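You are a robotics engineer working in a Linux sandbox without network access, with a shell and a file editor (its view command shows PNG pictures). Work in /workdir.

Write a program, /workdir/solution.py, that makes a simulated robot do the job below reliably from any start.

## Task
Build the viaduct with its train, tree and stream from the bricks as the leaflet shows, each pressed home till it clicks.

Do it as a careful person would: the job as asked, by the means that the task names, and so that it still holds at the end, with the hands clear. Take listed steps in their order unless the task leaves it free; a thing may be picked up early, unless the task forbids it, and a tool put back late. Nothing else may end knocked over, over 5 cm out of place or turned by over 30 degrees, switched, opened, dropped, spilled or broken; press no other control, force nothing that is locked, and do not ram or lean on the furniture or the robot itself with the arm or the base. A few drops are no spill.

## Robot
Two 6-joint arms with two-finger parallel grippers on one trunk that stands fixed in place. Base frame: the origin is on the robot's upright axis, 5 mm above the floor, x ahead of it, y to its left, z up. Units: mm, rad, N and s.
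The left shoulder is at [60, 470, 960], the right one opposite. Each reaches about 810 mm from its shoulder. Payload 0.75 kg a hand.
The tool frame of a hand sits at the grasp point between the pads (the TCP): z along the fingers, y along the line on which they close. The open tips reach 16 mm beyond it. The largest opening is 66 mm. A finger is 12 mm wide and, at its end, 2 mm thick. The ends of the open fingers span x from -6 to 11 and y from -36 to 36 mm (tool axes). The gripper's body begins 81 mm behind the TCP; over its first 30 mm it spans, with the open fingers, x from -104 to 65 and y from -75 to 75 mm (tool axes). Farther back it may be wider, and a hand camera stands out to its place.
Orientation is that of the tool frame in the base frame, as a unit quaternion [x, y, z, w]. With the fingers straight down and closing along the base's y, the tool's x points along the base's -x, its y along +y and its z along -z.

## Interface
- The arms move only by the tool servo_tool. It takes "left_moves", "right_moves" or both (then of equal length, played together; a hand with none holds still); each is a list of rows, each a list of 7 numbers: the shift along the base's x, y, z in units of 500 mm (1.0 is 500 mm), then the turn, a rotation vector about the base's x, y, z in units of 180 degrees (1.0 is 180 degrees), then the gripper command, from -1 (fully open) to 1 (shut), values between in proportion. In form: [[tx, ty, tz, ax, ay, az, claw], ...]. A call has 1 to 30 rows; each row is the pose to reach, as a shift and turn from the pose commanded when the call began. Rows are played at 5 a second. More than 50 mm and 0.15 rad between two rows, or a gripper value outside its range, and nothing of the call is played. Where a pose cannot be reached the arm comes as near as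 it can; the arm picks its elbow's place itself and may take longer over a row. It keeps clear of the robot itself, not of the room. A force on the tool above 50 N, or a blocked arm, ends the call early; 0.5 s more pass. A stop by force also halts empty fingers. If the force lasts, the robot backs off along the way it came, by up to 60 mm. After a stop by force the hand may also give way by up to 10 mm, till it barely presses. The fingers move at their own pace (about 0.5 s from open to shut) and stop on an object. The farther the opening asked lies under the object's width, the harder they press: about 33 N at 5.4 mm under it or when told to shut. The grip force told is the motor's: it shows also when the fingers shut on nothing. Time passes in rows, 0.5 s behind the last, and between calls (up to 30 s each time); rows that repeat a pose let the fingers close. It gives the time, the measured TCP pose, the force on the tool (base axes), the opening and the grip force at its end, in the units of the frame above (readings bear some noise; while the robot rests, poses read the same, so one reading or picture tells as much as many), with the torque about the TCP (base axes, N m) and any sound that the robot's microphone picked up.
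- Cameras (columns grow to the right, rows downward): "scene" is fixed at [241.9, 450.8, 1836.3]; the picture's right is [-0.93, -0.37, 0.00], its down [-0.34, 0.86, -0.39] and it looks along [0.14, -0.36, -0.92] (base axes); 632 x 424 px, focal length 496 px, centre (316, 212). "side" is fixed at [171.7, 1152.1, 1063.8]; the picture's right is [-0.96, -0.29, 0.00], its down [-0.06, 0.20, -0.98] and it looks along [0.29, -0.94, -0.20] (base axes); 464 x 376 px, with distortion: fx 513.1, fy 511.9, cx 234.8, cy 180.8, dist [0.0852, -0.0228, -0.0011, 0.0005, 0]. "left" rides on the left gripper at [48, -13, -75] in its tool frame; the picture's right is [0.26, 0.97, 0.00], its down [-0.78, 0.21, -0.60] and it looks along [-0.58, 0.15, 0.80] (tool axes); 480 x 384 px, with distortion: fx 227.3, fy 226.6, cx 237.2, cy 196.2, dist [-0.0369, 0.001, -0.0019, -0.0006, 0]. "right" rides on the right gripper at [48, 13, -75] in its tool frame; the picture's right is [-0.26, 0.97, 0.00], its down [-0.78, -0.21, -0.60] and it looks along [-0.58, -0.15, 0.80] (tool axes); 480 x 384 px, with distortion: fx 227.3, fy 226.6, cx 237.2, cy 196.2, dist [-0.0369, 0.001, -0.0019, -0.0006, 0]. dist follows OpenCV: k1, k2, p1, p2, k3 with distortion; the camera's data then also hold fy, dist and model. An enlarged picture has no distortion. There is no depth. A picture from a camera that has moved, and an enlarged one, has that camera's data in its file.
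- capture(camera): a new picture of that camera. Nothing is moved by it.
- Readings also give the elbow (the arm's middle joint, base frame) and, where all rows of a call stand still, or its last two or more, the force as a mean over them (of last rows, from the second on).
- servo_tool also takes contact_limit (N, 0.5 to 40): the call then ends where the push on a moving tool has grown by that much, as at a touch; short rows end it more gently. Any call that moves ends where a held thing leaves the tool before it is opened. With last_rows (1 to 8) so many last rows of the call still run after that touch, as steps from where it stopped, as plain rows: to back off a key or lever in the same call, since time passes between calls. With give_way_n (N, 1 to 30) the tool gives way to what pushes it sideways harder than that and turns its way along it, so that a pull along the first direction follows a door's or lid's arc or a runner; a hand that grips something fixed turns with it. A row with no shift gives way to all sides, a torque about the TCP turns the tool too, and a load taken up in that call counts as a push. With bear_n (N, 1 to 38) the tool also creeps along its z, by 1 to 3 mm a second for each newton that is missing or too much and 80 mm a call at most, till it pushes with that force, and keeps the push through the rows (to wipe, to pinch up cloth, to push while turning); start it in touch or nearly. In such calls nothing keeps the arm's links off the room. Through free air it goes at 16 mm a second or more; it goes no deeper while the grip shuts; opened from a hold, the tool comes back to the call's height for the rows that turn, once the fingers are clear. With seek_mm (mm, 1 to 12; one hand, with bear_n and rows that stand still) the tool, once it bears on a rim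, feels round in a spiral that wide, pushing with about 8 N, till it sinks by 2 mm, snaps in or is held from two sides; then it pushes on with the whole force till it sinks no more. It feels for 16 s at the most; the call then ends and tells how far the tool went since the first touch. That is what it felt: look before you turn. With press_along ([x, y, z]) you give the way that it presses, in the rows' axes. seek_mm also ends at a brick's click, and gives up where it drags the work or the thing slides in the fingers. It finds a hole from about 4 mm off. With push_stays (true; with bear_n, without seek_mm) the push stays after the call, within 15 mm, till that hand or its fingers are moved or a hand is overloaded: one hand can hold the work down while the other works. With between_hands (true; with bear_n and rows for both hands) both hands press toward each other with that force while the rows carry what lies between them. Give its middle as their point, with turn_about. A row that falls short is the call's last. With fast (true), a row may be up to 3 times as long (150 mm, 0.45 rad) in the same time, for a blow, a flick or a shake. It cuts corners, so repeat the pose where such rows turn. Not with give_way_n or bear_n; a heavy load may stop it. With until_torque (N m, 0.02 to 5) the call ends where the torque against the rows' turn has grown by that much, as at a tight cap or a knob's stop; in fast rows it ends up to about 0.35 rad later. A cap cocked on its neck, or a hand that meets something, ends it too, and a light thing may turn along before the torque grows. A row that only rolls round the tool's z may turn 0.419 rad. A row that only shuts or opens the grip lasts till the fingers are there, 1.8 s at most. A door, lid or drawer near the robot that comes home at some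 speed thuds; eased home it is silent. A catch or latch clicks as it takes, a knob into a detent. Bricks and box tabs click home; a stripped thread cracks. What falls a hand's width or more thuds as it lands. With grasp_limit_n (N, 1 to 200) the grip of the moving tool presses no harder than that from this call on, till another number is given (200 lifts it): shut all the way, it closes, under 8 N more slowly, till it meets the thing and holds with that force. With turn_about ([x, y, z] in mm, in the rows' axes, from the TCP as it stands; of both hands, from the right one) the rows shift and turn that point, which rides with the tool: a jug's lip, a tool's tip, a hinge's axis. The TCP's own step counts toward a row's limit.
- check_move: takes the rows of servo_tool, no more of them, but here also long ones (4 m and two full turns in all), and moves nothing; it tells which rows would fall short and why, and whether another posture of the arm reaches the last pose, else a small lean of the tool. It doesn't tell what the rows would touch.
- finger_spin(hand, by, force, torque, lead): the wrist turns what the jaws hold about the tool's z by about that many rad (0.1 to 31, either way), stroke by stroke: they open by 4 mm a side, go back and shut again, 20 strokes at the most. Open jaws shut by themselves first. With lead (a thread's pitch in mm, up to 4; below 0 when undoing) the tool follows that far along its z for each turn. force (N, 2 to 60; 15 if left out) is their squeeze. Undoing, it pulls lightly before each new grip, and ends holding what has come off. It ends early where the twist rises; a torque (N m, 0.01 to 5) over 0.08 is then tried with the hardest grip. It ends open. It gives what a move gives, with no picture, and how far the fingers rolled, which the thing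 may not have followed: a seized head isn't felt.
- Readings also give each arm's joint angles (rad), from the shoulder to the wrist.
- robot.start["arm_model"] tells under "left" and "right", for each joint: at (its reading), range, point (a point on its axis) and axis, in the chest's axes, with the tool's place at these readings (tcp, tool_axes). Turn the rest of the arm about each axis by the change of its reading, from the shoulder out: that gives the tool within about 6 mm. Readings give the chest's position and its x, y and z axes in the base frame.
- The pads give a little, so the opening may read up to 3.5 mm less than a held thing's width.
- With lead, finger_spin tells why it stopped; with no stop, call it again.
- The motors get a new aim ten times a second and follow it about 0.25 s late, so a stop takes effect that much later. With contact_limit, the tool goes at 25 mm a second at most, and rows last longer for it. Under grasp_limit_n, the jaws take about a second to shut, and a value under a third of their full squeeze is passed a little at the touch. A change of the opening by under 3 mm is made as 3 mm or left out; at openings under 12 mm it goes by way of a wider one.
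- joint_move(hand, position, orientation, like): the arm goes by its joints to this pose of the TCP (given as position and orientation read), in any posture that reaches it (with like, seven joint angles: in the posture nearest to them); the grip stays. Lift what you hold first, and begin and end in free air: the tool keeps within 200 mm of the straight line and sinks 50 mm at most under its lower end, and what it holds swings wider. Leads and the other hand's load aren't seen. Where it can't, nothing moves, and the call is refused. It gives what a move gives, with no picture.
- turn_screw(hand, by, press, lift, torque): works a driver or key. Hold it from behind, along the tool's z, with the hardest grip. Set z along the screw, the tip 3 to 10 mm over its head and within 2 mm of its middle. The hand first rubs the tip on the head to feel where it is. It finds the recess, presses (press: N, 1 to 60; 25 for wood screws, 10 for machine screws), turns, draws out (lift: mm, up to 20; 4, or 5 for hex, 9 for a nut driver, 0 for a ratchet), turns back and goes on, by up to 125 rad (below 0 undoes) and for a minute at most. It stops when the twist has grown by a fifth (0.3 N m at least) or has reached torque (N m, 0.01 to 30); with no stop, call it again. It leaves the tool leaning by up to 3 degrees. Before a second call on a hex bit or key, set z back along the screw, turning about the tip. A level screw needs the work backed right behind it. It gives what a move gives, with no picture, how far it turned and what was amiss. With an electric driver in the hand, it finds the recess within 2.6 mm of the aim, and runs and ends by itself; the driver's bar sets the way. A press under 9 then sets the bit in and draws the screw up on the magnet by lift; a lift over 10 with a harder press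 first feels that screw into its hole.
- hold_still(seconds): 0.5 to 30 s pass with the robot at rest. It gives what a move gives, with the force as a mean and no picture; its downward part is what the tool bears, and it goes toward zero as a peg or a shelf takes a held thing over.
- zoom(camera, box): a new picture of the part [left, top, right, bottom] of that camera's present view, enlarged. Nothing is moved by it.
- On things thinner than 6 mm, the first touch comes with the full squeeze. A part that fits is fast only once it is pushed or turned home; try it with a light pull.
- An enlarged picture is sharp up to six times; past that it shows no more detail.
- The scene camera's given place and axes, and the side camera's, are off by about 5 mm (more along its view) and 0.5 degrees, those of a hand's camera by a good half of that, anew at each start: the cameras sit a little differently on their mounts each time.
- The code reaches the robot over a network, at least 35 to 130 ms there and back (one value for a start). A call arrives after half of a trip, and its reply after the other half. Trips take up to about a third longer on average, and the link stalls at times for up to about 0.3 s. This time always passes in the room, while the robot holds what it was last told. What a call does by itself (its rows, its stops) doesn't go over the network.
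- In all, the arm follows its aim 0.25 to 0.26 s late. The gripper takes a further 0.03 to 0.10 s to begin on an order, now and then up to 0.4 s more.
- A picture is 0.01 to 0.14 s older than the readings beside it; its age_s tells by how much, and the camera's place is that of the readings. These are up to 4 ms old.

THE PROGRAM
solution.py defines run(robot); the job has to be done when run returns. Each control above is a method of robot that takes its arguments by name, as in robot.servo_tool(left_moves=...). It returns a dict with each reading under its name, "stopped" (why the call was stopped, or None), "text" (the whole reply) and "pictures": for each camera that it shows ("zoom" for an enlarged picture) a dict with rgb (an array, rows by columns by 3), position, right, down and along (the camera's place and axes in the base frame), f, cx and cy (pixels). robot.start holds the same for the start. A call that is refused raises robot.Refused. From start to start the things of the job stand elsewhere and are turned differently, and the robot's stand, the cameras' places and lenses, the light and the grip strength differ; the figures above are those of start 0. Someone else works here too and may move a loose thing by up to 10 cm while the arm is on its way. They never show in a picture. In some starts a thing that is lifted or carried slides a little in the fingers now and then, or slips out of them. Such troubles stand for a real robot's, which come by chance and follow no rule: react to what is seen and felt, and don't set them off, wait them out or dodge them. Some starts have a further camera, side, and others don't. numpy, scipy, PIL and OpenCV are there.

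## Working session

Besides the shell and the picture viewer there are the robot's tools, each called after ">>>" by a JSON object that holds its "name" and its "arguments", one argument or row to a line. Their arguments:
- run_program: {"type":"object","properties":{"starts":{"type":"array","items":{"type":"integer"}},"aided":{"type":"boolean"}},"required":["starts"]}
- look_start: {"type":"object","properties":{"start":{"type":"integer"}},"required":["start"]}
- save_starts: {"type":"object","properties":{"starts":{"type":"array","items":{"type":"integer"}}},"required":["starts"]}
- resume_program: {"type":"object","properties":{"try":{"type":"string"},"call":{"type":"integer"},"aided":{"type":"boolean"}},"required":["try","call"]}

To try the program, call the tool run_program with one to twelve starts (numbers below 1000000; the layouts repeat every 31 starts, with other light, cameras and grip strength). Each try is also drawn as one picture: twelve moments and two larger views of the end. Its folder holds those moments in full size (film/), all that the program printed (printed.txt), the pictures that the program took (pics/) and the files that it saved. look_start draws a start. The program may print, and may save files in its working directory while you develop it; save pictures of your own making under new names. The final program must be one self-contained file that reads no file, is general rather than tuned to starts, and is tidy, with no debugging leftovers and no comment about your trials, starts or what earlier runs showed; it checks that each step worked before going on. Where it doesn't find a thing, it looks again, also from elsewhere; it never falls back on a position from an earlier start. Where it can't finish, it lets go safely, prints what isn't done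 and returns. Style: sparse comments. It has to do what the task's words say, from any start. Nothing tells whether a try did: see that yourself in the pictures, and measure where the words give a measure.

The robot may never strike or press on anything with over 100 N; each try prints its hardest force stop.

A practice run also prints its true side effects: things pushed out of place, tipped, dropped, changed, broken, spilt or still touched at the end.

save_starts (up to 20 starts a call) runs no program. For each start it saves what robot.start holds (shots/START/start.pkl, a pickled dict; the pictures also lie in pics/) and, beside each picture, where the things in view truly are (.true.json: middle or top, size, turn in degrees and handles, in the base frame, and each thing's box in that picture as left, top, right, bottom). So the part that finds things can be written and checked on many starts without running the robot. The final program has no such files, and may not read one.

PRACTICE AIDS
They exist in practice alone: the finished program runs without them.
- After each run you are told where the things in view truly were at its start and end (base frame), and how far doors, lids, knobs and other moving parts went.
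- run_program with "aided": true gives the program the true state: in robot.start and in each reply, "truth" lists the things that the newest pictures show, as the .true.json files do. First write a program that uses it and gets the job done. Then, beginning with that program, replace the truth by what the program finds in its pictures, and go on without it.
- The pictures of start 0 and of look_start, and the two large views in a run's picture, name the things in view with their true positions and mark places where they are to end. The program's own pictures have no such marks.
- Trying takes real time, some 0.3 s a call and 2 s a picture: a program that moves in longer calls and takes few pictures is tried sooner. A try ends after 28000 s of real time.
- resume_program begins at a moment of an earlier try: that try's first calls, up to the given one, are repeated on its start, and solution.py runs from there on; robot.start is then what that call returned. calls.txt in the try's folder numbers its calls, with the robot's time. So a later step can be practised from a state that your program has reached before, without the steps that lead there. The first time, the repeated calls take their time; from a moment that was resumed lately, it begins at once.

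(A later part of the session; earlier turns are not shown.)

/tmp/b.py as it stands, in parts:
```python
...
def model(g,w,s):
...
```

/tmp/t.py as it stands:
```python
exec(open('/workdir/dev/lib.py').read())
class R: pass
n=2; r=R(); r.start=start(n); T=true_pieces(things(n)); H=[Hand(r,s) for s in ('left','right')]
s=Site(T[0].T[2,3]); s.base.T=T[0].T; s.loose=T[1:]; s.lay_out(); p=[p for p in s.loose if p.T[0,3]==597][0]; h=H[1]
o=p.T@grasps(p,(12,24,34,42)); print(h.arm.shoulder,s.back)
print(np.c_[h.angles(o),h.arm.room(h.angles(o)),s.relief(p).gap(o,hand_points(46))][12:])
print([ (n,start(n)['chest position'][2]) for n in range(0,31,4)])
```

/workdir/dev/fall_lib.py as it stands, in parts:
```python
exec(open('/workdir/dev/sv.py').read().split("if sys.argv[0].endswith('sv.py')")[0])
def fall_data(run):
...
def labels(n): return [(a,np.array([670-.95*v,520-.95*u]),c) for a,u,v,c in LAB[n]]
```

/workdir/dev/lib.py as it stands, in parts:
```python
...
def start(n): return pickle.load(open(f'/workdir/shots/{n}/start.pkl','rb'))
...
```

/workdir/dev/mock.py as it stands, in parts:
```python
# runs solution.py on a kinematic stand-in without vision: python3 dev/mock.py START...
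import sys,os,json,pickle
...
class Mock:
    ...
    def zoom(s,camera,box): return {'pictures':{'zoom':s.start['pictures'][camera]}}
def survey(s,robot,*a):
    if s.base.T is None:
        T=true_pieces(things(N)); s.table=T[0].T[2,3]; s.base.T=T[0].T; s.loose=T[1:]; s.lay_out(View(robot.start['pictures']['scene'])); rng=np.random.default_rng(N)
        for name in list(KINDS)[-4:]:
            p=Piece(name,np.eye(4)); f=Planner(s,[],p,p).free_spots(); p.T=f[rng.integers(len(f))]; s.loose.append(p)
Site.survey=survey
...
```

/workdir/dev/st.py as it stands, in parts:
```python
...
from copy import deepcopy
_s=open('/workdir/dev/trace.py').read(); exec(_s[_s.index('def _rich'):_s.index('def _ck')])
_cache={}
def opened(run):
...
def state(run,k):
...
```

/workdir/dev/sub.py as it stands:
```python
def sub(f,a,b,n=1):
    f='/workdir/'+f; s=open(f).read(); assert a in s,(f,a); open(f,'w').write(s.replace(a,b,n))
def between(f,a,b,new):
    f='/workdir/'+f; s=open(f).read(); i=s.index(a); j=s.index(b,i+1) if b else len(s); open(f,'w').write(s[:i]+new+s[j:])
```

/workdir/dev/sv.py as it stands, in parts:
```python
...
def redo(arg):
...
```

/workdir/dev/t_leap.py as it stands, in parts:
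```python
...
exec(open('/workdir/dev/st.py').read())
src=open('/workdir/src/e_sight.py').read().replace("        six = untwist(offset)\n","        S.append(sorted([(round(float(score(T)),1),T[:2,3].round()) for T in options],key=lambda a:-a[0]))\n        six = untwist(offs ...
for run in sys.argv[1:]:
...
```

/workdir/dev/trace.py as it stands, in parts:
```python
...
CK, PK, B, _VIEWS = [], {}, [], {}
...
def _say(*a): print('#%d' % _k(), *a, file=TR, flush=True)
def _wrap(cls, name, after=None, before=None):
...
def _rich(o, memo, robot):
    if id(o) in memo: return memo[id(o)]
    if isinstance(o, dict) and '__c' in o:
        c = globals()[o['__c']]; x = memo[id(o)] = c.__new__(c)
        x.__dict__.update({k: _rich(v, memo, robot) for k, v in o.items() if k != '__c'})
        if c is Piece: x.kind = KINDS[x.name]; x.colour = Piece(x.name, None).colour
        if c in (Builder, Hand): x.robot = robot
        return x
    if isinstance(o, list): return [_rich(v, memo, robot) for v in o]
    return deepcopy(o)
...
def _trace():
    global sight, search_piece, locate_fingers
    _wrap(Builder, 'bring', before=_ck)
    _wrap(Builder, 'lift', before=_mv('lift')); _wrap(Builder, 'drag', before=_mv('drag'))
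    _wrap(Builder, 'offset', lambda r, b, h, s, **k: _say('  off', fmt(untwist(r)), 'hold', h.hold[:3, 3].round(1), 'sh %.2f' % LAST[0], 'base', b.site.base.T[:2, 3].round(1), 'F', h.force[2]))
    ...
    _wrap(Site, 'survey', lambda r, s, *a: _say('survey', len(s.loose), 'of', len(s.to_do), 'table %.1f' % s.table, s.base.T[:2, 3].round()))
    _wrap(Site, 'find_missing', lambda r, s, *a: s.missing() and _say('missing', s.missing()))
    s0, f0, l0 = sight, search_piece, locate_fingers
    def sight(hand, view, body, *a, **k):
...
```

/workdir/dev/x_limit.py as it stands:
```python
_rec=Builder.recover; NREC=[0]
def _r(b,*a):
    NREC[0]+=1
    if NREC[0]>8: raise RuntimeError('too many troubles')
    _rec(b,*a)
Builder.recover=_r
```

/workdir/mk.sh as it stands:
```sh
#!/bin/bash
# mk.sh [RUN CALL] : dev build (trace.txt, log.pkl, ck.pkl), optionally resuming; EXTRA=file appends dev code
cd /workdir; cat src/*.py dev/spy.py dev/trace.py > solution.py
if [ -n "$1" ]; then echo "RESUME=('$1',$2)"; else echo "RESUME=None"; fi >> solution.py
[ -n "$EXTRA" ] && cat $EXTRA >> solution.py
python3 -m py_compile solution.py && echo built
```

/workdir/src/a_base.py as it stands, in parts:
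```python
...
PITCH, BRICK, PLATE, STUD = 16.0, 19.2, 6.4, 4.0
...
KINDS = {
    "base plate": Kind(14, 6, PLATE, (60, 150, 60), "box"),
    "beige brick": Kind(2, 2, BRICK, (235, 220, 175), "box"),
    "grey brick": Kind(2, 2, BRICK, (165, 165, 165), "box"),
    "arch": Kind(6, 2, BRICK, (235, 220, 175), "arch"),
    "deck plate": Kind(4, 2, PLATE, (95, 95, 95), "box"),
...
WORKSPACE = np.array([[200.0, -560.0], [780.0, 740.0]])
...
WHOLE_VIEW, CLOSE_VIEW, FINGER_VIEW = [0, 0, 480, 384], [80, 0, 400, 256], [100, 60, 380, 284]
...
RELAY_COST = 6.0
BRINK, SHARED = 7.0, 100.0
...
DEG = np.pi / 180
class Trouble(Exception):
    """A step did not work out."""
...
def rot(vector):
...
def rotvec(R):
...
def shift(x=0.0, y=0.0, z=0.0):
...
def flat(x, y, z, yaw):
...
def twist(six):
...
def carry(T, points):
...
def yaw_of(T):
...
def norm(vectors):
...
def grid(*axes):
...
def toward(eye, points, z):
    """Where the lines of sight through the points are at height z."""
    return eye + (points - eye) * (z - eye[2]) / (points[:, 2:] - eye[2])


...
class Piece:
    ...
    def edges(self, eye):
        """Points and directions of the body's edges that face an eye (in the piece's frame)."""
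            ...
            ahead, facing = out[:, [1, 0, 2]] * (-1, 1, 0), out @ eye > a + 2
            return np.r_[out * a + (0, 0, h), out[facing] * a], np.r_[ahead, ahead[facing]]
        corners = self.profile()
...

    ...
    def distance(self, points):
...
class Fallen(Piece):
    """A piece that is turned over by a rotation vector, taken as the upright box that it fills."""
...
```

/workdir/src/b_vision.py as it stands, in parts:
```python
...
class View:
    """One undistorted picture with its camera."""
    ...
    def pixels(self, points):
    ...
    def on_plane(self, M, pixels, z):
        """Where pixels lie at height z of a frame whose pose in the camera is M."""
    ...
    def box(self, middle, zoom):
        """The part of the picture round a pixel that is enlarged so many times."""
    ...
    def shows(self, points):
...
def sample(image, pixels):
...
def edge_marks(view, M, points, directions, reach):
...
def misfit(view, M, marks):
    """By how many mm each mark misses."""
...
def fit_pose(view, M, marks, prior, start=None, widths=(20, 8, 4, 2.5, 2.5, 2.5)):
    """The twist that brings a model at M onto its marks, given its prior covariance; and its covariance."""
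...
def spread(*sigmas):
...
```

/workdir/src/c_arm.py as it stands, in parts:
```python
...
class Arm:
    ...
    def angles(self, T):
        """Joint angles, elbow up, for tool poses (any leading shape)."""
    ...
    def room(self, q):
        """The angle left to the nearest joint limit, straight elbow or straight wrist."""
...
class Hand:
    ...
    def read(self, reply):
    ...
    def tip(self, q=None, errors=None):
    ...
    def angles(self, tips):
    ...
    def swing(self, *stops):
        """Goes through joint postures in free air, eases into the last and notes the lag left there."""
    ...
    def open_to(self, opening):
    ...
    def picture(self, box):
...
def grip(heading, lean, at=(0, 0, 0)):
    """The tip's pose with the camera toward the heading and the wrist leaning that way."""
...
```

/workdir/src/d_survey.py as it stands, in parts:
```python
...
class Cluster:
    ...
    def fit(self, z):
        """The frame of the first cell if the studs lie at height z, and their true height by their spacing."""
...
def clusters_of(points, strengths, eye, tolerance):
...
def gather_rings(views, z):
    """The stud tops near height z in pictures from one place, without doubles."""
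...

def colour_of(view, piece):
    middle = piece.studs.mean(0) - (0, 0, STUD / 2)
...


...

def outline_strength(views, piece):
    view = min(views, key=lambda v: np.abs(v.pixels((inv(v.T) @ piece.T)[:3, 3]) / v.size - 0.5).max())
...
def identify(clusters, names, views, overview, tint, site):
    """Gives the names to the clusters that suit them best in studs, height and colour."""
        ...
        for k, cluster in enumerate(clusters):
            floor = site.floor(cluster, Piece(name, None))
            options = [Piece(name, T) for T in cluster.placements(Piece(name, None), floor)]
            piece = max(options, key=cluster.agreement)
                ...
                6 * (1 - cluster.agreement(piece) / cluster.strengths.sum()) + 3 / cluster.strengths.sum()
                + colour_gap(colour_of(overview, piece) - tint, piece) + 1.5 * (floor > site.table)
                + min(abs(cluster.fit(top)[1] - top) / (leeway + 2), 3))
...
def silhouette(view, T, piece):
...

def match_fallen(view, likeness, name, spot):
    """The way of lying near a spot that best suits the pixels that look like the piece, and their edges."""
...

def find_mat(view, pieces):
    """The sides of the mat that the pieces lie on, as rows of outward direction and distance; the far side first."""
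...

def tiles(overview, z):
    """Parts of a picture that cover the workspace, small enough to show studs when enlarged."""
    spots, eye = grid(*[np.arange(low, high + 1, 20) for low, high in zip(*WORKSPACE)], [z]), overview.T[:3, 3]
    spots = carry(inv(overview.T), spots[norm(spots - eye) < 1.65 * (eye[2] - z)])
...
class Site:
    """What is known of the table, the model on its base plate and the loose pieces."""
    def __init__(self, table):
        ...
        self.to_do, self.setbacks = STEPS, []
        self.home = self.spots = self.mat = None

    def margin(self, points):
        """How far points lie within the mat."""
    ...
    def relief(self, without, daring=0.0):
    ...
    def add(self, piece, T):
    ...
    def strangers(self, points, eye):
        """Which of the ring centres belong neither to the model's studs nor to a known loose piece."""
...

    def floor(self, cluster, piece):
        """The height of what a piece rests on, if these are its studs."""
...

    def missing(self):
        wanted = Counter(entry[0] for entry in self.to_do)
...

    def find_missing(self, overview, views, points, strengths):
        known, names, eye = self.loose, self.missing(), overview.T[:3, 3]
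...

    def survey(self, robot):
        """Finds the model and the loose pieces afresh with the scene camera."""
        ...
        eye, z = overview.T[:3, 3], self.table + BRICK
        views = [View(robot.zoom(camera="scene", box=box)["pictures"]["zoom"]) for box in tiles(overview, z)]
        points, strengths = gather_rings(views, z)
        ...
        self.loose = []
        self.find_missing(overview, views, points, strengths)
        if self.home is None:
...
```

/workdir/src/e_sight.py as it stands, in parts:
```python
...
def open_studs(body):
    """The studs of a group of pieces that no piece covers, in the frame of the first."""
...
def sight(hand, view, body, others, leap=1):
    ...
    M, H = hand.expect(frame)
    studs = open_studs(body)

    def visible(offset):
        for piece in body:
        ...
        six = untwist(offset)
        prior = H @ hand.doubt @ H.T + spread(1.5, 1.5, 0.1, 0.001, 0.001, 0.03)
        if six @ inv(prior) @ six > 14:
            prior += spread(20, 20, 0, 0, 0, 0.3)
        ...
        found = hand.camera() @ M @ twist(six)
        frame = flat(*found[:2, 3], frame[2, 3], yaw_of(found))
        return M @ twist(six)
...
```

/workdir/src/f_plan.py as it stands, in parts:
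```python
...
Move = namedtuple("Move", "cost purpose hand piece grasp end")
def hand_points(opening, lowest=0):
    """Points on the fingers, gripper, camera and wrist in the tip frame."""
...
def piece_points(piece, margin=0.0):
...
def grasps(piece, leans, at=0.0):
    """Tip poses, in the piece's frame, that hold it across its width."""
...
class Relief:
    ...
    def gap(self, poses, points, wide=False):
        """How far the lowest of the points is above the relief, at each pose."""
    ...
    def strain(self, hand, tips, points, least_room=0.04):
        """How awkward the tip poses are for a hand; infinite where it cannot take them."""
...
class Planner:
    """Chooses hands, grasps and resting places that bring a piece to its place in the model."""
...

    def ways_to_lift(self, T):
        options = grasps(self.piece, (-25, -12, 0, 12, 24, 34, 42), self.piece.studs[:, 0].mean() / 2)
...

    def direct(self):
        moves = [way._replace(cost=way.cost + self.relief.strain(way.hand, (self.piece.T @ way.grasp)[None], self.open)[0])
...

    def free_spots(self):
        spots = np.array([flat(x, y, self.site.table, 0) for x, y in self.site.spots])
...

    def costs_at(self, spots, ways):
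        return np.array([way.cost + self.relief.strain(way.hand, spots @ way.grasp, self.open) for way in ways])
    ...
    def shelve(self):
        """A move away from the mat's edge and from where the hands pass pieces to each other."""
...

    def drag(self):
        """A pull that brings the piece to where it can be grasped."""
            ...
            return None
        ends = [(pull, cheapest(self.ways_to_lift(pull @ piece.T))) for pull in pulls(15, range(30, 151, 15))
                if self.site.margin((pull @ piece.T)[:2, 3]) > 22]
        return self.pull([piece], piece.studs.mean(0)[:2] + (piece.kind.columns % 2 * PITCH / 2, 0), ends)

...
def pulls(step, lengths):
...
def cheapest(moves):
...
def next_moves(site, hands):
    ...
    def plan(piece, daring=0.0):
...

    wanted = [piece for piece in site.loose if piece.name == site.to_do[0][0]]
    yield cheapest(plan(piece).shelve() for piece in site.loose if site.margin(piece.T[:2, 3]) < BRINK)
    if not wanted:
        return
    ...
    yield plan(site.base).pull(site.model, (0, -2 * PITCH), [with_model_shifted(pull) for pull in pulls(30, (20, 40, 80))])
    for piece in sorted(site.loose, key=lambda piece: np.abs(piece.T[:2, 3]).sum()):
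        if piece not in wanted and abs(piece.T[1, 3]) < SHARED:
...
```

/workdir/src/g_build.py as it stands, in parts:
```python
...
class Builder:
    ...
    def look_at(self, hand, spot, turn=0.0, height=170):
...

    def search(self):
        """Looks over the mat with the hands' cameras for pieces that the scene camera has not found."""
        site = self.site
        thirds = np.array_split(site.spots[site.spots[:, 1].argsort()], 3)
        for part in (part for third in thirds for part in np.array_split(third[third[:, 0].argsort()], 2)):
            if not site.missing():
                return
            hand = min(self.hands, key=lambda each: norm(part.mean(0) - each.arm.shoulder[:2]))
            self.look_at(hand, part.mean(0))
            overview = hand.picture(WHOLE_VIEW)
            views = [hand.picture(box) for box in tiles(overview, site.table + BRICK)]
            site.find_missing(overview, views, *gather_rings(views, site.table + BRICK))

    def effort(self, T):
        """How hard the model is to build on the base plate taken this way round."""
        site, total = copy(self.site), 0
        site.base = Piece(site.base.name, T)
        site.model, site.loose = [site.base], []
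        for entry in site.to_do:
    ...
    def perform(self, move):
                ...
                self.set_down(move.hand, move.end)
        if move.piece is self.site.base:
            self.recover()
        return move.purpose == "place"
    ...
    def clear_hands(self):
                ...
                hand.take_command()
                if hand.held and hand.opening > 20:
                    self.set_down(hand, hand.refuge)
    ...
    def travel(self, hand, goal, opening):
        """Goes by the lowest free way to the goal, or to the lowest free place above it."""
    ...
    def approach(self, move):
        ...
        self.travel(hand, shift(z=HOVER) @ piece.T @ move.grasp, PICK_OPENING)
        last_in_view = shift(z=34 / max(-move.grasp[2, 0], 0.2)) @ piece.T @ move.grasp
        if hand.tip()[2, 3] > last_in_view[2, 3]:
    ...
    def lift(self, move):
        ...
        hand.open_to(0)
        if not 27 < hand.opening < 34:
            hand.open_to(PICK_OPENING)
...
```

View /workdir/pics/m.png

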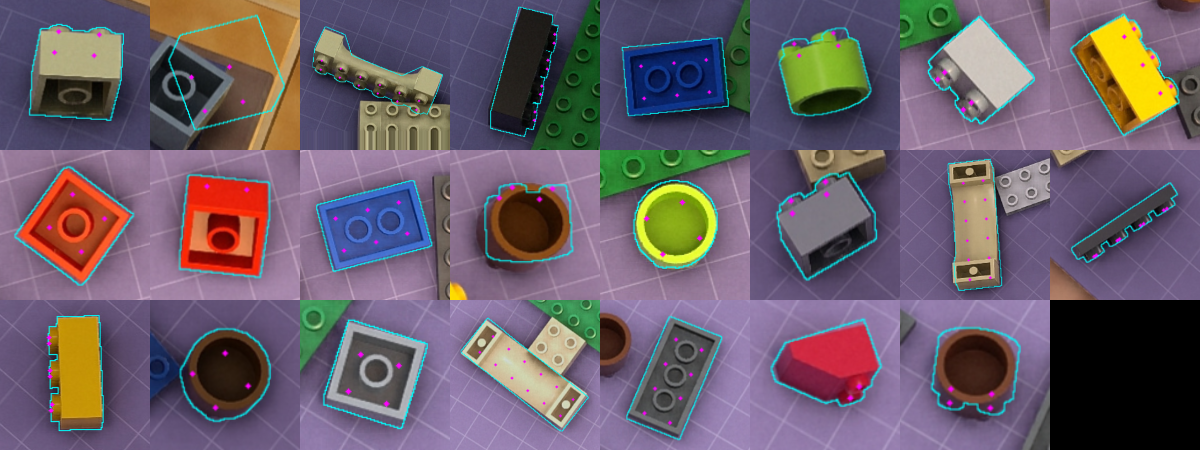

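```bash
cd /workdir && cat > /tmp/e.py <<'EOF'
import sys; sys.path.insert(0,'/workdir/dev')
from sub import *
A='src/a_base.py'; D='src/d_survey.py'; E='src/e_sight.py'; F='src/f_plan.py'; G='src/g_build.py'
sub(A,'''            return np.r_[out * a + (0, 0, h), out[facing] * a], np.r_[ahead, ahead[facing]]''','''            near = h * (eye[2] > 0)
            return np.r_[out * a + (0, 0, near), out[facing] * a + (0, 0, h - near)], np.r_[ahead, ahead[facing]]''')
between(D,'def colour_of(','def outline_strength','''def colour_at(view, points):
    seen = carry(inv(view.T), points)
    shown = seen[view.shows(seen)]
    return np.median(sample(view.log, view.pixels(shown)), 0) if len(shown) else np.zeros(3)


def colour_of(view, piece):
    middle, reach = piece.studs.mean(0) - (0, 0, STUD / 2), np.ptp(piece.studs, axis=0) / 2 + 3
    return colour_at(view, carry(piece.T, middle + grid(np.linspace(-1, 1, 7), np.linspace(-1, 1, 7), [0]) * reach))


def colour_gap(difference, shading=0.3):
    return np.hypot(difference.std(-1) / 0.087, difference.mean(-1) / shading)


''')
sub(D,'colour_gap(colour_of(overview, piece) - tint, piece)','colour_gap(colour_of(overview, piece) - tint - piece.colour)')
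sub(D,'''            floor = site.floor(cluster, Piece(name, None))
''','''            if 2 * len(cluster.cells) <= len(Piece(name, None).studs):
                continue
            floor = site.floor(cluster, Piece(name, None))
''')
between(D,'def match_fallen(','def find_mat(','''def edge_agreement(view, fallen):
    M, six = inv(view.T) @ fallen.T, np.zeros(6)
    points, directions = fallen.itself.edges(inv(M @ fallen.inner)[:3, 3])
    for reach in (2.5, 1.0):
        marks = edge_marks(view, M @ twist(six), carry(fallen.inner, points), directions @ fallen.inner[:3, :3].T, reach)
        six = fit_pose(view, M, marks, spread(2, 2, 0.01, 0.02, 0.02, 0.05), six, (4, 2))[0]
    return np.exp(-(misfit(view, M @ twist(six), marks) / 0.5) ** 2).sum() / len(points)


def match_fallen(view, likeness, name, spot):
    """The way of lying near a spot that best suits the pixels that look like the piece, and their edges; or None."""
    M, piece, options = inv(view.T), Piece(name, None), []
    middle = carry(M, spot[None])
    pixel, radius = view.pixels(middle)[0], (norm(piece.half) + 1.4 * piece.half[0]) * view.K[0, 0] / middle[0, 2]
    near = cv2.circle(0 * view.clear, pixel.astype(int).tolist(), int(radius), 1, cv2.FILLED)
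    spectrum = cv2.dft(np.float32(near * (likeness + 1) - 1))
    turns = [(90, 0, 0), (270, 0, 0), (0, 90, 0), (0, 180, 0), (0, 270, 0), (0, 138, 0)]
    for turn in turns[:5 + (piece.kind.shape == "slope")]:
        fits = []
        for yaw in np.arange(0, 360, 5) * DEG:
            fallen = Fallen(name, flat(*spot, yaw), np.array(turn) * DEG)
            mask = silhouette(view, fallen.T @ fallen.inner, piece)
            overlap = cv2.idft(cv2.mulSpectrums(spectrum, cv2.dft(mask), 0, conjB=True), flags=cv2.DFT_SCALE)
            _, score, _, step = cv2.minMaxLoc(overlap)
            step = (step + view.size // 2) % view.size - view.size // 2
            fallen.T[:3, 3] = view.on_plane(M, [pixel + step], spot[2])
            if score > 0.25 * mask.sum():
                fits.append((np.log(score), fallen))
        options += sorted(fits, key=lambda fit: -fit[0])[:2]
    return max(options, key=lambda fit: fit[0] + 0.4 * edge_agreement(view, fit[1]), default=(0, None))[1]


''')
sub(D,'        self.home = self.spots = self.mat = None\n','        self.home = self.spots = self.mat = self.tint = self.ground = None\n')
between(D,'    def find_missing(','    def survey','''    def fallen(self):
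        return [piece for piece in self.loose if isinstance(piece, Fallen)]

    def find_upright(self, overview, views, points, strengths):
        """Adds the pieces, missing or taken as fallen, whose studs are among these rings; gives the colour cast."""
        fallen, eye = self.fallen(), overview.T[:3, 3]
        self.loose = known = [piece for piece in self.loose if piece not in fallen]
        names, free = self.missing(), self.strangers(points, eye)
        clusters, tint = clusters_of(points[free], strengths[free], eye, 0.11), np.zeros(3)
        for _ in range(3):
            self.loose = known + identify(clusters, names, views, overview, tint, self)
            shown = [piece for piece in self.loose + [self.base] if overview.shows((inv(overview.T) @ piece.T)[:3, 3])]
            tint = np.median([colour_of(overview, piece) - piece.colour for piece in shown] or [tint], 0)
        self.loose += [piece for piece in fallen if piece.name in self.missing()]
        return tint

    def likeness(self, view, name):
        """For each pixel, from -1 to 1, whether it looks more like a piece than like the ground."""
        image = cv2.GaussianBlur(view.log, (0, 0), 0.8) - colour_at(view, self.spots) + self.ground[0]
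        ground = np.min([colour_gap(image - colour, 0.4) for colour in self.ground], 0)
        known = np.max([silhouette(view, piece.T, piece) for piece in self.loose + self.model[1:]] + [0 * view.clear], 0)
        likeness = np.tanh(np.minimum(ground, 4) - colour_gap(image - Piece(name, None).colour, 0.8))
        return np.where(cv2.dilate(known, None), -0.2, likeness)

    def find_fallen(self, robot, overview, name):
        """Looks for a piece by its colour and outline."""
        M, likeness = inv(overview.T), np.maximum(self.likeness(overview, name), 0)
        spots = workspace(3, self.table + BRICK / 2)
        spots = spots[self.margin(spots) > -25]
        scale = overview.K[0, 0] / np.median(carry(M, spots)[:, 2])
        blobs = cv2.GaussianBlur(likeness, (0, 0), 10 * scale) - cv2.GaussianBlur(likeness, (0, 0), 25 * scale)
        spot = spots[sample(blobs, overview.pixels(carry(M, spots))).argmax()]
        view = scene_zoom(robot, overview.box(overview.pixels(carry(M, spot)), 5))
        self.loose += filter(None, [match_fallen(view, self.likeness(view, name), name, np.r_[spot[:2], self.table])])

''')
sub(D,'''View(robot.zoom(camera="scene", box=box)["pictures"]["zoom"]) for box''','scene_zoom(robot, box) for box')
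between(D,'        self.find_missing(overview, views',None,'''        tint = self.find_upright(overview, views, points, strengths)
        if self.home is None:
            self.lay_out(overview, tint)
        for name in self.missing():
            self.find_fallen(robot, overview, name)

    def lay_out(self, overview, tint):
        """Notes where the base plate belongs, where pieces may be laid down, and the colours of the ground."""
        self.home, self.mat = self.base.T, find_mat(overview, self.model + self.loose)
        spots = workspace(14, self.table)
        self.spots, rim = spots[self.margin(spots) > 22], spots[np.abs(self.margin(spots) + 8) < 4]
        self.ground = [colour_at(overview, points) - tint for points in (self.spots, rim, carry(self.home, self.base.studs))]


''')
sub(D,'self.mat = self.tint = self.ground','self.mat = self.ground')
sub(D,'def tiles(','''def workspace(step, z):
    return grid(*[np.arange(low, high + 1, step) for low, high in zip(*WORKSPACE)], [z])


def scene_zoom(robot, box):
    return View(robot.zoom(camera="scene", box=box)["pictures"]["zoom"])


def tiles(''')
sub(D,'grid(*[np.arange(low, high + 1, 20) for low, high in zip(*WORKSPACE)], [z]), overview','workspace(20, z), overview')
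# planning
sub(F,'2.4\n','1.3\n')
between(F,'    def ways_to_lift(','    def direct','''    def ways_to_lift(self, T, options=None):
        if options is None:
            options = grasps(self.piece, (-25, -12, 0, 12, 24, 34, 42), self.piece.studs[:, 0].mean() / 2)
        for hand in self.hands:
            costs = self.relief.strain(hand, T @ options, self.open)
            for cost, grasp in zip(costs[costs < np.inf], options[costs < np.inf]):
                yield Move(cost, "relay", hand, self.piece, grasp, None)

''')
between(F,'    def free_spots(','    def costs_at','''    def free_spots(self, piece):
        turns = np.array([flat(0, 0, 0, yaw * DEG) for yaw in range(0, 360, 30)])
        spots = (np.array([shift(*spot) for spot in self.site.spots])[:, None] @ turns).reshape(-1, 4, 4)
        corners = piece_points(piece) @ spots[:, :2, :3].transpose(0, 2, 1) + spots[:, None, :2, 3]
        spots = spots[self.site.margin(corners).min(1) > 0]
        return spots[self.relief.gap(spots, piece_points(piece), True) > -1]

    def to_free_spot(self, onward):
        return self.to_spot(self.free_spots(self.piece), list(self.ways_to_lift(self.piece.T)), onward)

    def to_spot(self, spots, lifts, onward):
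        """The best move to one of the spots, given the cost of going on from there."""
        if not (len(spots) and lifts):
            return None
        costs = self.costs_at(spots, lifts) / 2 + onward(spots) + norm((spots - self.piece.T)[:, :3, 3]) / 1000
        lift, spot = np.unravel_index(costs.argmin(), costs.shape)
        return cheapest([lifts[lift]._replace(cost=costs.min() + RELAY_COST, end=spots[spot])])

''')
sub(F,'    def drag(self):','''    def ways_to_roll(self):
        """Moves that lay a fallen piece on a free spot, rolled about the line between the fingers."""
        piece = self.piece
        for heading, angle in grid(range(0, 360, 90), (-102, -75, -30, 30, 75, 102)) * DEG:
            axis = grip(heading, 0)[:3, 1]
            after = Fallen(piece.name, None, rotvec(rot(-angle * axis) @ piece.inner[:3, :3]))
            if np.abs(axis[:2]) @ piece.half > PITCH + 1 or after.inner[2, 2] < piece.inner[2, 2] - 0.01:
                continue
            on_long_side = abs(after.inner[2, 1]) > 0.7 and piece.kind.columns > 2
            rolls_left = 1 - after.inner[2, 2] + 1.5 * on_long_side
            options = np.array([grip(heading, lean * DEG - angle / 2, (0, 0, piece.height / 2 + rise))
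                                for lean, rise in grid((-15, -8, 0, 8, 13), (0, 5, 11))])
            lifts = [way._replace(cost=way.cost + way.grasp[2, 3]) for way in self.ways_to_lift(piece.T, options)]
            spots = self.free_spots(Piece("arch", None))[::5] @ after.inner @ inv(piece.inner)
            yield self.to_spot(spots, lifts, lambda at: 20 * rolls_left + 100 / self.site.margin(at[:, :2, 3]))

    def drag(self):''')
between(F,'        ends = [(pull, cheapest','        return self.pull','''        level = flat(*piece.T[:2, 3], self.site.table, yaw_of(piece.T))
        ends = [(pull, cheapest(self.ways_to_lift(pull @ level))) for pull in pulls(15, range(30, 151, 15))
                if self.site.margin((pull @ level)[:2, 3]) > 22]
''')
between(F,'    wanted = [piece for','    if not wanted','''    upright = [piece for piece in site.loose if piece not in site.fallen()]
    wanted = [piece for piece in upright if piece.name == site.to_do[0][0]]
    yield cheapest(move for piece in site.fallen() for move in plan(piece, 12).ways_to_roll())
    yield cheapest(plan(piece).shelve() for piece in upright if site.margin(piece.T[:2, 3]) < BRINK)
''')
sub(F,'sorted(site.loose, key','sorted(upright, key')
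# sight
sub(E,'''        prior = H @ hand.doubt @ H.T + spread(1.5, 1.5, 0.1, 0.001, 0.001, 0.03)
''','''        prior = H @ hand.doubt @ H.T + spread(1.5, 1.5, 0.1, 0.001, 0.001, 0.03) + leaning * spread(4, 4, 6, 0.2, 0.2, 0.1)
''')
sub(E,'''    studs = open_studs(body)

''','''    studs, underside = open_studs(body), carry(frame, piece_points(body[0]))
    leaning = body[0].name != "base plate" and any(other.distance(underside).min() < 1.5 for other in others)

''')
sub(E,'frame = flat(*found','frame = found if leaning else flat(*found')
# builder
between(G,'    def search(self):','    def effort','''    def search(self):
        """Looks with the hands' cameras for the pieces whose studs the scene camera has not found."""
        site = self.site
        for piece in site.fallen():
            self.look_over(piece.T[:2, 3])
        for third in np.array_split(site.spots[site.spots[:, 1].argsort(), :2], 3):
            for part in np.array_split(third[third[:, 0].argsort()], 2):
                if site.missing():
                    self.look_over(part.mean(0))

    def look_over(self, spot):
        hand, z = min(self.hands, key=lambda each: norm(spot - each.arm.shoulder[:2])), self.site.table + BRICK
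        self.look_at(hand, spot)
        overview = hand.picture(WHOLE_VIEW)
        views = [hand.picture(box) for box in tiles(overview, z)]
        self.site.find_upright(overview, views, *gather_rings(views, z))

''')
sub(G,'        if move.piece is self.site.base:\n','        if move.piece is self.site.base or isinstance(move.piece, Fallen):\n')
sub(G,'        last_in_view =','        if isinstance(piece, Fallen):\n            return True\n        last_in_view =')
sub(G,'if not 27 < hand.opening < 34:','if not (4 if isinstance(piece, Fallen) else 27) < hand.opening < 34:')
sub(G,'hand.held and hand.opening > 20','hand.held and hand.opening > 4')
sub('dev/trace.py',"_wrap(Site, 'find_missing', lambda r, s, *a: s.missing() and _say('missing', s.missing()))","_wrap(Site, 'find_upright', lambda r, s, *a: s.missing() and _say('-' + ','.join(n[:5] for n in s.missing())))\n    _wrap(Site, 'find_fallen', lambda r, s, *a: [_say('fallen', p.name[:5], p.T[:2, 3].round(), p.inner[2, :3].round(1) + 0) for p in s.fallen()[-1:]])")
sub('dev/trace.py',"if c is Piece:","if issubclass(c, Piece):")
sub('dev/mock.py',"s.lay_out(View(robot.start['pictures']['scene']))","s.lay_out(View(robot.start['pictures']['scene']),0)")
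sub('dev/mock.py',".free_spots()",".free_spots(p)")
EOF
python3 /tmp/e.py; cat > dev/t_fall.py <<'EOF'
exec(open('/workdir/dev/fall_lib.py').read()); import time
nm=lambda R:'d' if R[2,2]<-.9 else 'x' if R[2,2]<-.3 else 's%d'%(np.arctan2(R[1,2],R[0,2])/DEG)
for n in (84,78,72,76):
    b,ov,views,boxes,rings=fall_data('025_start%d'%n); s=b.site; tint=s.find_upright(ov,views,*rings); mat=s.mat; fm=find_mat; find_mat=lambda *a:mat; s.lay_out(ov,tint); up=s.loose
    def scene_zoom(r,box): box=np.array(box); return views[np.abs((boxes[:,:2]+boxes[:,2:]-box[:2]-box[2:])/ov.size).max(1).argmin()]
    P={name:toward(ov.T[:3,3],np.r_[at,s.table+BRICK][None],s.table+12)[0] for name,at,cl in labels(n)}
    for name,at,cl in labels(n):
        others=[Piece('beige brick',shift(*p[:2],s.table)) for k,p in P.items() if k!=name]
        for o,k in zip(others,[k for k in P if k!=name]): o.half=np.full(2,norm(Piece(k,None).half)*.9)
        s.loose=up+others; s.find_fallen(None,ov,name); f=s.fallen()
        if not f: print(n,name,'NONE'); continue
        f=f[0]; s.loose=up+[f]; t=time.time(); m=cheapest(Planner(s,b.hands,f,f,12).ways_to_roll()) if '-p' in sys.argv else None
        print(n,name[:7],cl,nm(f.T@f.inner),'%.0f'%norm(f.T[:2,3]-P[name][:2]),m and '%s c%.0f lean %.0f up %.2f rise %.0f %.0fs'%(m.hand.side,m.cost,np.arcsin(-m.grasp[2,0])/DEG,(m.end@f.inner)[2,2],m.grasp[2,3]-f.height/2,time.time()-t) or '',end=' | ')
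    print()
EOF
python3 dev/t_fall.py -p
```

```text
Traceback (most recent call last):
  File "/workdir/dev/t_fall.py", line 4, in <module>
    b,ov,views,boxes,rings=fall_data('025_start%d'%n); s=b.site; tint=s.find_upright(ov,views,*rings); mat=s.mat; fm=find_mat; find_mat=lambda *a:mat; s.lay_out(ov,tint); up=s.loose
                                                                      ~~~~~~~~~~~~~~^^^^^^^^^^^^^^^^^
  File "/workdir/src/d_survey.py", line 292, in find_upright
    self.loose = known + identify(clusters, names, views, overview, tint, self)
                         ~~~~~~~~^^^^^^^^^^^^^^^^^^^^^^^^^^^^^^^^^^^^^^^^^^^^^^
  File "/workdir/src/d_survey.py", line 112, in identify
    return [pieces[names[i], k] for i, k in zip(*linear_sum_assignment(costs)) if k < len(clusters)]
            ~~~~~~^^^^^^^^^^^^^
KeyError: ('beige brick', np.int64(8))
```

```bash
cd /workdir && sed -i 's/in zip(\*linear_sum_assignment(costs)) if k < len(clusters)\]/in zip(*linear_sum_assignment(costs)) if (names[i], k) in pieces]/' src/d_survey.py && python3 dev/t_fall.py -p
```

```text
84 beige b s s-65 1 right c19 lean 38 up 0.97 rise 0 1s | 84 grey br d d 5 right c41 lean -51 up 0.21 rise 11 1s | 84 arch s s95 6 left c71 lean -15 up -0.00 rise 11 0s | 84 black b s s-170 5 left c38 lean -38 up 0.00 rise 0 0s | 84 blue pl d d 1 left c38 lean -43 up 0.21 rise 11 0s | 84 lime ro s s-45 2 left c25 lean 7 up 0.50 rise 0 1s | 
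78 grey br s s-69 3 left c19 lean 38 up 0.97 rise 0 1s | 78 yellow brick NONE
78 red bri d d 1 right c42 lean 30 up -0.26 rise 0 1s | 78 red slo x x 2 left c28 lean 38 up 0.45 rise 0 0s | 78 blue pl d d 1 left c35 lean 51 up 0.21 rise 5 0s | 78 brown r d d 3 left c41 lean -51 up 0.21 rise 11 1s | 78 lime ro d d 2 left c40 lean -51 up 0.21 rise 11 1s | 
72 grey brick NONE
72 arch d d 2 right c45 lean 30 up -0.26 rise 5 0s | 72 deck plate NONE
72 yellow brick NONE
72 brown r d d 1 left c41 lean 59 up 0.21 rise 11 1s | 
76 grey br d d 2 left c42 lean 38 up -0.26 rise 0 1s | 76 arch d d 1  | 76 deck pl d d 1 left c38 lean 38 up -0.26 rise 0 0s | 76 red slo s s85 1 left c19 lean -38 up 0.97 rise 0 1s | 76 brown r d s-130 3 left c19 lean -38 up 0.97 rise 0 1s | 
```

```bash
cd /workdir && cat > /tmp/e.py <<'EOF'
import sys; sys.path.insert(0,'/workdir/dev')
from sub import *
A='src/a_base.py'; D='src/d_survey.py'; E='src/e_sight.py'; F='src/f_plan.py'; G='src/g_build.py'
between(D,'    def floor(','    def missing','''    def floor(self, eye, point, height):
        """The level of what a piece rests on, if its middle at the given height is seen at this point."""
        floors = [self.table]
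        for part in self.model:
            z = part.T[2, 3] + part.top
            if part.distance(toward(eye, point, z + height) - (0, 0, height + 1)) < 0:
                floors.append(z)
        return max(floors)

''')
sub(A,'(points[:, 2:] - eye[2])','(points[..., 2:] - eye[2])')
sub(D,'site.floor(cluster, Piece(name, None))','site.floor(cluster.eye, cluster.points.mean(0), Piece(name, None).top)')
between(D,'        M, likeness = inv(overview.T), np.max','    def survey','''        M, eye, likeness = inv(overview.T), overview.T[:3, 3], np.maximum(self.likeness(overview, name), 0)
        spots = workspace(3, self.table + BRICK / 2)
        spots = spots[self.margin(spots) > -25]
        scale = overview.K[0, 0] / np.median(carry(M, spots)[:, 2])
        blobs = cv2.GaussianBlur(likeness, (0, 0), 8 * scale) - 1.5 * cv2.GaussianBlur(likeness, (0, 0), 40 * scale)
        spot = spots[(sample(blobs, overview.pixels(carry(M, spots))) * np.where(self.margin(spots) > 3, 1, 0.3)).argmax()]
        view, floor = scene_zoom(robot, overview.box(overview.pixels(carry(M, spot)), 5)), self.floor(eye, spot, BRICK / 2)
        spot = toward(eye, spot, floor + BRICK / 2) - (0, 0, BRICK / 2)
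        self.loose += filter(None, [match_fallen(view, self.likeness(view, name), name, spot)])

''')
between(F,'            options = np.array([grip(heading, lean * DEG - angle','            spots = self.free','''            aside = np.r_[np.abs(axis[1::-1]) * np.maximum(piece.half - PITCH, 0), 0]
            options = np.array([grip(heading, lean * DEG - angle / 2, part * aside + (0, 0, piece.height / 2))
                                for lean, part in grid((-15, -8, 0, 6, 13), (-1, 0, 1) if aside.any() else [0])])
            lifts = list(self.ways_to_lift(piece.T, options))
''')
EOF
python3 /tmp/e.py; sed -i "s/ rise %.0f %.0fs'/ at %.0f'/; s/m.grasp\[2,3\]-f.height\/2,time.time()-t/norm(m.grasp[:2,3])/" dev/t_fall.py; python3 dev/t_fall.py -p
```

```text
84 beige b s s-65 1 right c11 lean 38 up 0.97 at 0 | 84 grey br d d 5 right c29 lean -45 up 0.21 at 0 | 84 arch s s95 6 right c31 lean 38 up 0.00 at 32 | 84 black b s s-170 5 left c30 lean -38 up 0.00 at 16 | 84 blue pl d d 1 left c30 lean -38 up 0.21 at 8 | 84 lime ro s s-45 2 left c18 lean 7 up 0.50 at 0 | 
78 grey br s s-69 3 left c11 lean 38 up 0.97 at 0 | 78 yellow brick NONE
78 red bri d d 1 right c36 lean 30 up -0.26 at 0 | 78 red slo x x 2 left c21 lean 38 up 0.45 at 2 | 78 blue pl d d 1 left c36 lean 38 up -0.26 at 8 | 78 brown r d d 4 left c30 lean -45 up 0.21 at 0 | 78 lime ro d d 2 left c36 lean -38 up -0.26 at 0 | 
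72 grey br s s-109 2  | 72 arch d d 2 right c36 lean 30 up -0.26 at 32 | 72 deck pl s s70 1 left c31 lean 22 up 0.00 at 16 | 72 yellow brick NONE
72 brown r d d 1 left c36 lean -38 up -0.26 at 0 | 
76 grey br d d 2 left c36 lean 38 up -0.26 at 0 | 76 arch d d 1 right c29 lean 43 up 0.21 at 32 | 76 deck pl d d 1 left c30 lean 43 up 0.21 at 16 | 76 red slo s s85 1 left c11 lean -32 up 0.97 at 0 | 76 brown r d s-130 3 left c11 lean -38 up 0.97 at 0 | 
```

```bash
cd /workdir && sed -e "s/for n in (84,78,72,76)/m0=match_fallen\ndef match_fallen(v,L,name,spot): print(name,spot,P[name],L.max()); return m0(v,L,name,spot)\nfor n in (78,72)/" -e "s/    for name,at,cl in labels(n):/    for name,at,cl in [l for l in labels(n) if 'yellow' in l[0]]:/" dev/t_fall.py > /tmp/t.py; python3 /tmp/t.py; cat > /tmp/c.py <<'EOF'
exec(open('/workdir/dev/sv.py').read().split("if sys.argv[0].endswith('sv.py')")[0]); import os
C={}
for run in sorted(r for r in os.listdir('runs') if r[:3] in('022','023')):
    L,K0,PK=opened(run); s=state(run,min(PK))[0].site; ov=View(pic([e for e in L if e[0]=='capture'][0])); P=s.loose+[s.base]
    tint=np.median([colour_of(ov,p)-p.colour for p in P],0)
    for p in P: C.setdefault(p.name,[]).append(colour_of(ov,p)-tint)
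    _cache.clear()
for k,c in C.items(): m=np.median(c,0); print(k,KINDS[k].colour,(np.exp(m)-15).round(),'gap now',np.percentile(colour_gap(np.array(c)-Piece(k,None).colour,.8),[50,100]),'new',np.percentile(colour_gap(np.array(c)-m,.8),[50,100]))
EOF
python3 /tmp/c.py
```

```text
yellow brick [479.   361.   746.11] [469.77 363.92 758.11] 0.9991843941142331
78 yellow brick NONE

yellow brick [485.   202.   733.73] [494.05 211.5  745.73] 0.999238047645156
72 yellow brick NONE

beige brick (235, 220, 175) [240. 224. 173.] gap now [0.24 0.64] new [0.2  0.49]
grey brick (165, 165, 165) [170. 169. 180.] gap now [0.37 0.78] new [0.3  0.78]
arch (235, 220, 175) [229. 210. 159.] gap now [0.34 0.74] new [0.17 0.45]
deck plate (95, 95, 95) [89. 88. 94.] gap now [0.4  1.12] new [0.29 1.25]
yellow brick (245, 190, 45) [240. 174.  26.] gap now [1.98 4.9 ] new [1.53 3.13]
black brick (55, 50, 45) [50. 44. 42.] gap now [0.41 1.01] new [0.31 0.92]
red brick (215, 40, 35) [211.  45.  44.] gap now [2.06 3.36] new [1.81 4.11]
red slope (215, 40, 35) [218.  47.  50.] gap now [2.2 4.1] new [2.01 5.3 ]
white plate (240, 240, 240) [247. 259. 269.] gap now [0.35 0.81] new [0.27 0.55]
blue plate (65, 105, 190) [ 77. 101. 196.] gap now [1.11 3.2 ] new [0.88 3.54]
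brown round brick (130, 80, 50) [113.  74.  49.] gap now [0.67 1.9 ] new [0.42 1.56]
lime round brick (195, 225, 90) [206. 240.  88.] gap now [0.7 2.1] new [0.69 1.71]
base plate (60, 150, 60) [122. 170. 102.] gap now [2.31 3.41] new [0.72 3.76]
```

```bash
cd /workdir && cat > /tmp/e.py <<'EOF'
import sys; sys.path.insert(0,'/workdir/dev')
from sub import *
A='src/a_base.py'; D='src/d_survey.py'; E='src/e_sight.py'; F='src/f_plan.py'; G='src/g_build.py'
between(D,'def colour_gap(','def outline_strength','''def colour_gap(seen, known, shading=0.3):
    """How unlike two logarithmic colours are, in hue and in lightness."""
    seen, known = np.exp(seen), np.exp(known)
    hue = norm(seen / norm(seen)[..., None] - known / norm(known))
    return np.hypot(hue / 0.07, np.log(norm(seen) / norm(known)) / shading)


''')
sub(D,'- tint - piece.colour)','- tint, piece.colour)')
sub(D,'colour_gap(image - colour, 0.4)','colour_gap(image, colour, 0.4)')
sub(D,'np.minimum(ground, 4) - colour_gap(image - Piece(name, None).colour, 0.8)','np.minimum(ground, 4.5) - colour_gap(image, Piece(name, None).colour, 0.8)')
for a,b in (('(165, 165, 165)','(170, 170, 175)'),('(95, 95, 95)','(90, 90, 95)'),('(245, 190, 45)','(240, 175, 30)'),('(55, 50, 45)','(50, 45, 45)'),('(130, 80, 50)','(115, 75, 50)'),('(65, 105, 190)','(70, 100, 195)'),('(240, 240, 240)','(245, 250, 255)'),('(60, 150, 60)','(90, 160, 80)')): sub(A,a,b)
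EOF
python3 /tmp/e.py; python3 dev/t_fall.py; cat > dev/t_sv.py <<'EOF'
# t_sv.py RUN.. : all logged surveys redone; prints missing names, riders and changed names
exec(open('/workdir/dev/sv.py').read().split("if sys.argv[0].endswith('sv.py')")[0])
def scene_zoom(r,box):
    if box is None: return View(r.zoom()['pictures']['zoom'])
    box=np.array(box); B=np.array([e[1]['box'] for e in Z]); return View(pic(Z[np.abs(B[:,:2]+B[:,2:]-box[:2]-box[2:]).max(1).argmin()]))
tiles=lambda *a:[None]*len(Z)
for run in sys.argv[1:]:
    L,K0,PK=opened(run); out=[]
    for i,e in enumerate(L):
        if e[0]!='capture': continue
        Z=L[i+1:next((j for j in range(i+1,len(L)) if L[j][0]!='zoom'),len(L))]
        try: s,_=redo(run if i+K0 not in PK else '%s:%d'%(run,i+K0))
        except Done as d: out.append('#%d %s'%(i+K0,d)); continue
        if i<10: Site.ground=s.ground
        nxt=[k for k in PK if k>i+K0]; old=state(run,min(nxt))[0].site.loose if nxt else []
        o=''.join(' -'+n for n in s.missing())+''.join(' %s:%s@%s'%(type(p).__name__,p.name,(inv(s.base.T)@p.T)[:3,3].round())+(str(p.inner[2,:3].round(1)) if p in s.fallen() else '') for p in s.loose if p.T[2,3]>s.table+1 or p in s.fallen())+''.join(' CHANGED '+p.name for p in old if not any(q.name==p.name and norm((p.T-q.T)[:2,3])<5 for q in s.loose))
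        if o and (not out or o not in out[-1]): out.append('#%d'%(i+K0)+o)
    if out: print(run,*out,sep=' | ')
    _cache.clear()
EOF
python3 dev/t_sv.py $(cd runs; ls -d 02[234]_*)
```

```text
84 beige b s s-65 1  | 84 grey br d d 5  | 84 arch s s95 6  | 84 black b s s-170 5  | 84 blue pl d d 1  | 84 lime ro s s-45 2  | 
78 grey br s s-70 2  | 78 yellow  s s100 1  | 78 red bri d d 1  | 78 red slo x x 2  | 78 blue pl d d 1  | 78 brown r d d 3  | 78 lime ro d d 2  | 
72 grey br s s-109 2  | 72 arch d d 2  | 72 deck pl s s70 1  | 72 yellow  s s-50 2  | 72 brown r d d 1  | 
76 grey br d d 2  | 76 arch d d 1  | 76 deck pl d d 1  | 76 red slo s s85 1  | 76 brown r d s-110 3  | Traceback (most recent call last):
  File "/workdir/dev/t_sv.py", line 12, in <module>
    try: s,_=redo(run if i+K0 not in PK else '%s:%d'%(run,i+K0))
             ~~~~^^^^^^^^^^^^^^^^^^^^^^^^^^^^^^^^^^^^^^^^^^^^^^^
  File "<string>", line 12, in redo
  File "/workdir/src/d_survey.py", line 338, in survey
    self.find_fallen(robot, overview, name)
    ~~~~~~~~~~~~~~~~^^^^^^^^^^^^^^^^^^^^^^^
  File "/workdir/src/d_survey.py", line 311, in find_fallen
    M, eye, likeness = inv(overview.T), overview.T[:3, 3], np.maximum(self.likeness(overview, name), 0)
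                                                                      ~~~~~~~~~~~~~^^^^^^^^^^^^^^^^
  File "/workdir/src/d_survey.py", line 303, in likeness
    image = cv2.GaussianBlur(view.log, (0, 0), 0.8) - colour_at(view, self.spots) + self.ground[0]
                                                      ~~~~~~~~~^^^^^^^^^^^^^^^^^^
  File "/workdir/src/d_survey.py", line 72, in colour_at
    seen = carry(inv(view.T), points)
  File "/workdir/src/a_base.py", line 108, in carry
    return points @ T[:3, :3].T + T[:3, 3]
           ~~~~~~~^~~~~~~~~~~~~
ValueError: matmul: Input operand 1 has a mismatch in its core dimension 0, with gufunc signature (n?,k),(k,m?)->(n?,m?) (size 3 is different from 2)
```

```bash
cd /workdir && python3 - <<'EOF'
import sys; sys.path.insert(0,'/workdir/dev')
from sub import *
sub('dev/trace.py',"        if c in (Builder, Hand)","        if c is Site and x.spots.shape[1] == 2: x.spots = np.c_[x.spots, np.full(len(x.spots), x.table)]\n        if c in (Builder, Hand)")
EOF
python3 dev/t_sv.py $(cd runs; ls -d 02[234]_*)
```

```text
023_start68 | #565 Fallen:brown round brick@[ 47. -26.  10.][-0.  0. -1.]
023_start76 | #5 Fallen:white plate@[-182. -173.   -0.][-0.  0. -1.] | #203 Fallen:white plate@[196. 169.  -0.][-0.  0. -1.] | #258 Fallen:white plate@[211. 171.  -0.][-0.  0. -1.] | #414 Fallen:white plate@[208. 160.  -0.][-0.  0. -1.] | #564 Fallen:arch@[365.  -2.  -0.][ 0. -1. -0.] Fallen:white plate@[210. 162.  -0.][-0.  0. -1.]
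023_start81 | #321 Piece:arch@[-44.  26.  10.] | #381 Piece:arch@[-37.  37.  10.] Fallen:arch@[-113.   19.   10.][0. 1. 0.] CHANGED arch | #399 -arch Piece:arch@[-37.  44.  10.] CHANGED arch
024_start68 | #321 Fallen:deck plate@[114. -34.  10.][-0.  0. -1.]
024_start76 | #5 Fallen:white plate@[-182. -173.    0.][-0.  0. -1.] | #110 Fallen:white plate@[183. 173.   0.][-0.  0. -1.] | #219 Fallen:white plate@[186. 176.   0.][-0.  0. -1.]
024_start77 | #531 Piece:blue plate@[-47. -30.  10.]
```

```bash
cd /workdir; cat > dev/x_slip.py <<'EOF'
_place=Builder.place; _DROPPED=set(); _RNG=[]
def _p(b,move):
    h=move.hand; n=len(b.site.model); seed=int(abs(b.robot.start['left_position'][0])*10)
    if not _RNG: _RNG.append(np.random.default_rng(seed))
    rng=_RNG[0]
    if n not in _DROPPED and (n+seed)%4==0:
        _DROPPED.add(n); goal=shift(z=25)@move.end@inv(h.hold); f=rng.uniform(.4,1); goal[:2,3]=f*goal[:2,3]+(1-f)*h.tip()[:2,3]; goal[2,3]=max(goal[2,3],b.site.table+45)
        if b.site.margin(goal[:2,3])>70 and h.arm.room(h.angles(goal))>.05:
            b.travel(h,goal,0)
            opts=[h.tip()@twist((0,0,0,*(rng.uniform(.9,1.8)*np.array([np.cos(a),np.sin(a)])),0)) for a in rng.uniform(0,6.3,200)]
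            rel=b.site.relief([h.held]); opts=[T for T in opts if h.arm.room(h.angles(T))>.1 and abs(h.angles(T)[3])<1.7 and rel.gap(T,np.r_[hand_points(66),carry(h.hold,piece_points(h.held))],True)>0]
            if opts: h.swing(h.angles(min(opts[:8],key=lambda T:(T@h.hold)[2,2])))
            h.open_to(46); h.open_to(0); raise Trouble('DROP %d'%(h.tip()[2,3]-b.site.table))
    _place(b,move)
Builder.place=_p
_nm=next_moves; _NONE=[0]
def next_moves(*a):
    yield from _nm(*a)
    _NONE[0]+=1
    if _NONE[0]>2: raise RuntimeError('stuck')
EOF
EXTRA=dev/x_limit.py ./mk.sh && python3 dev/mock.py 3 2>&1 | tail -5; EXTRA=dev/x_slip.py ./mk.sh
```

```text
built
3 sim time 680
built
```

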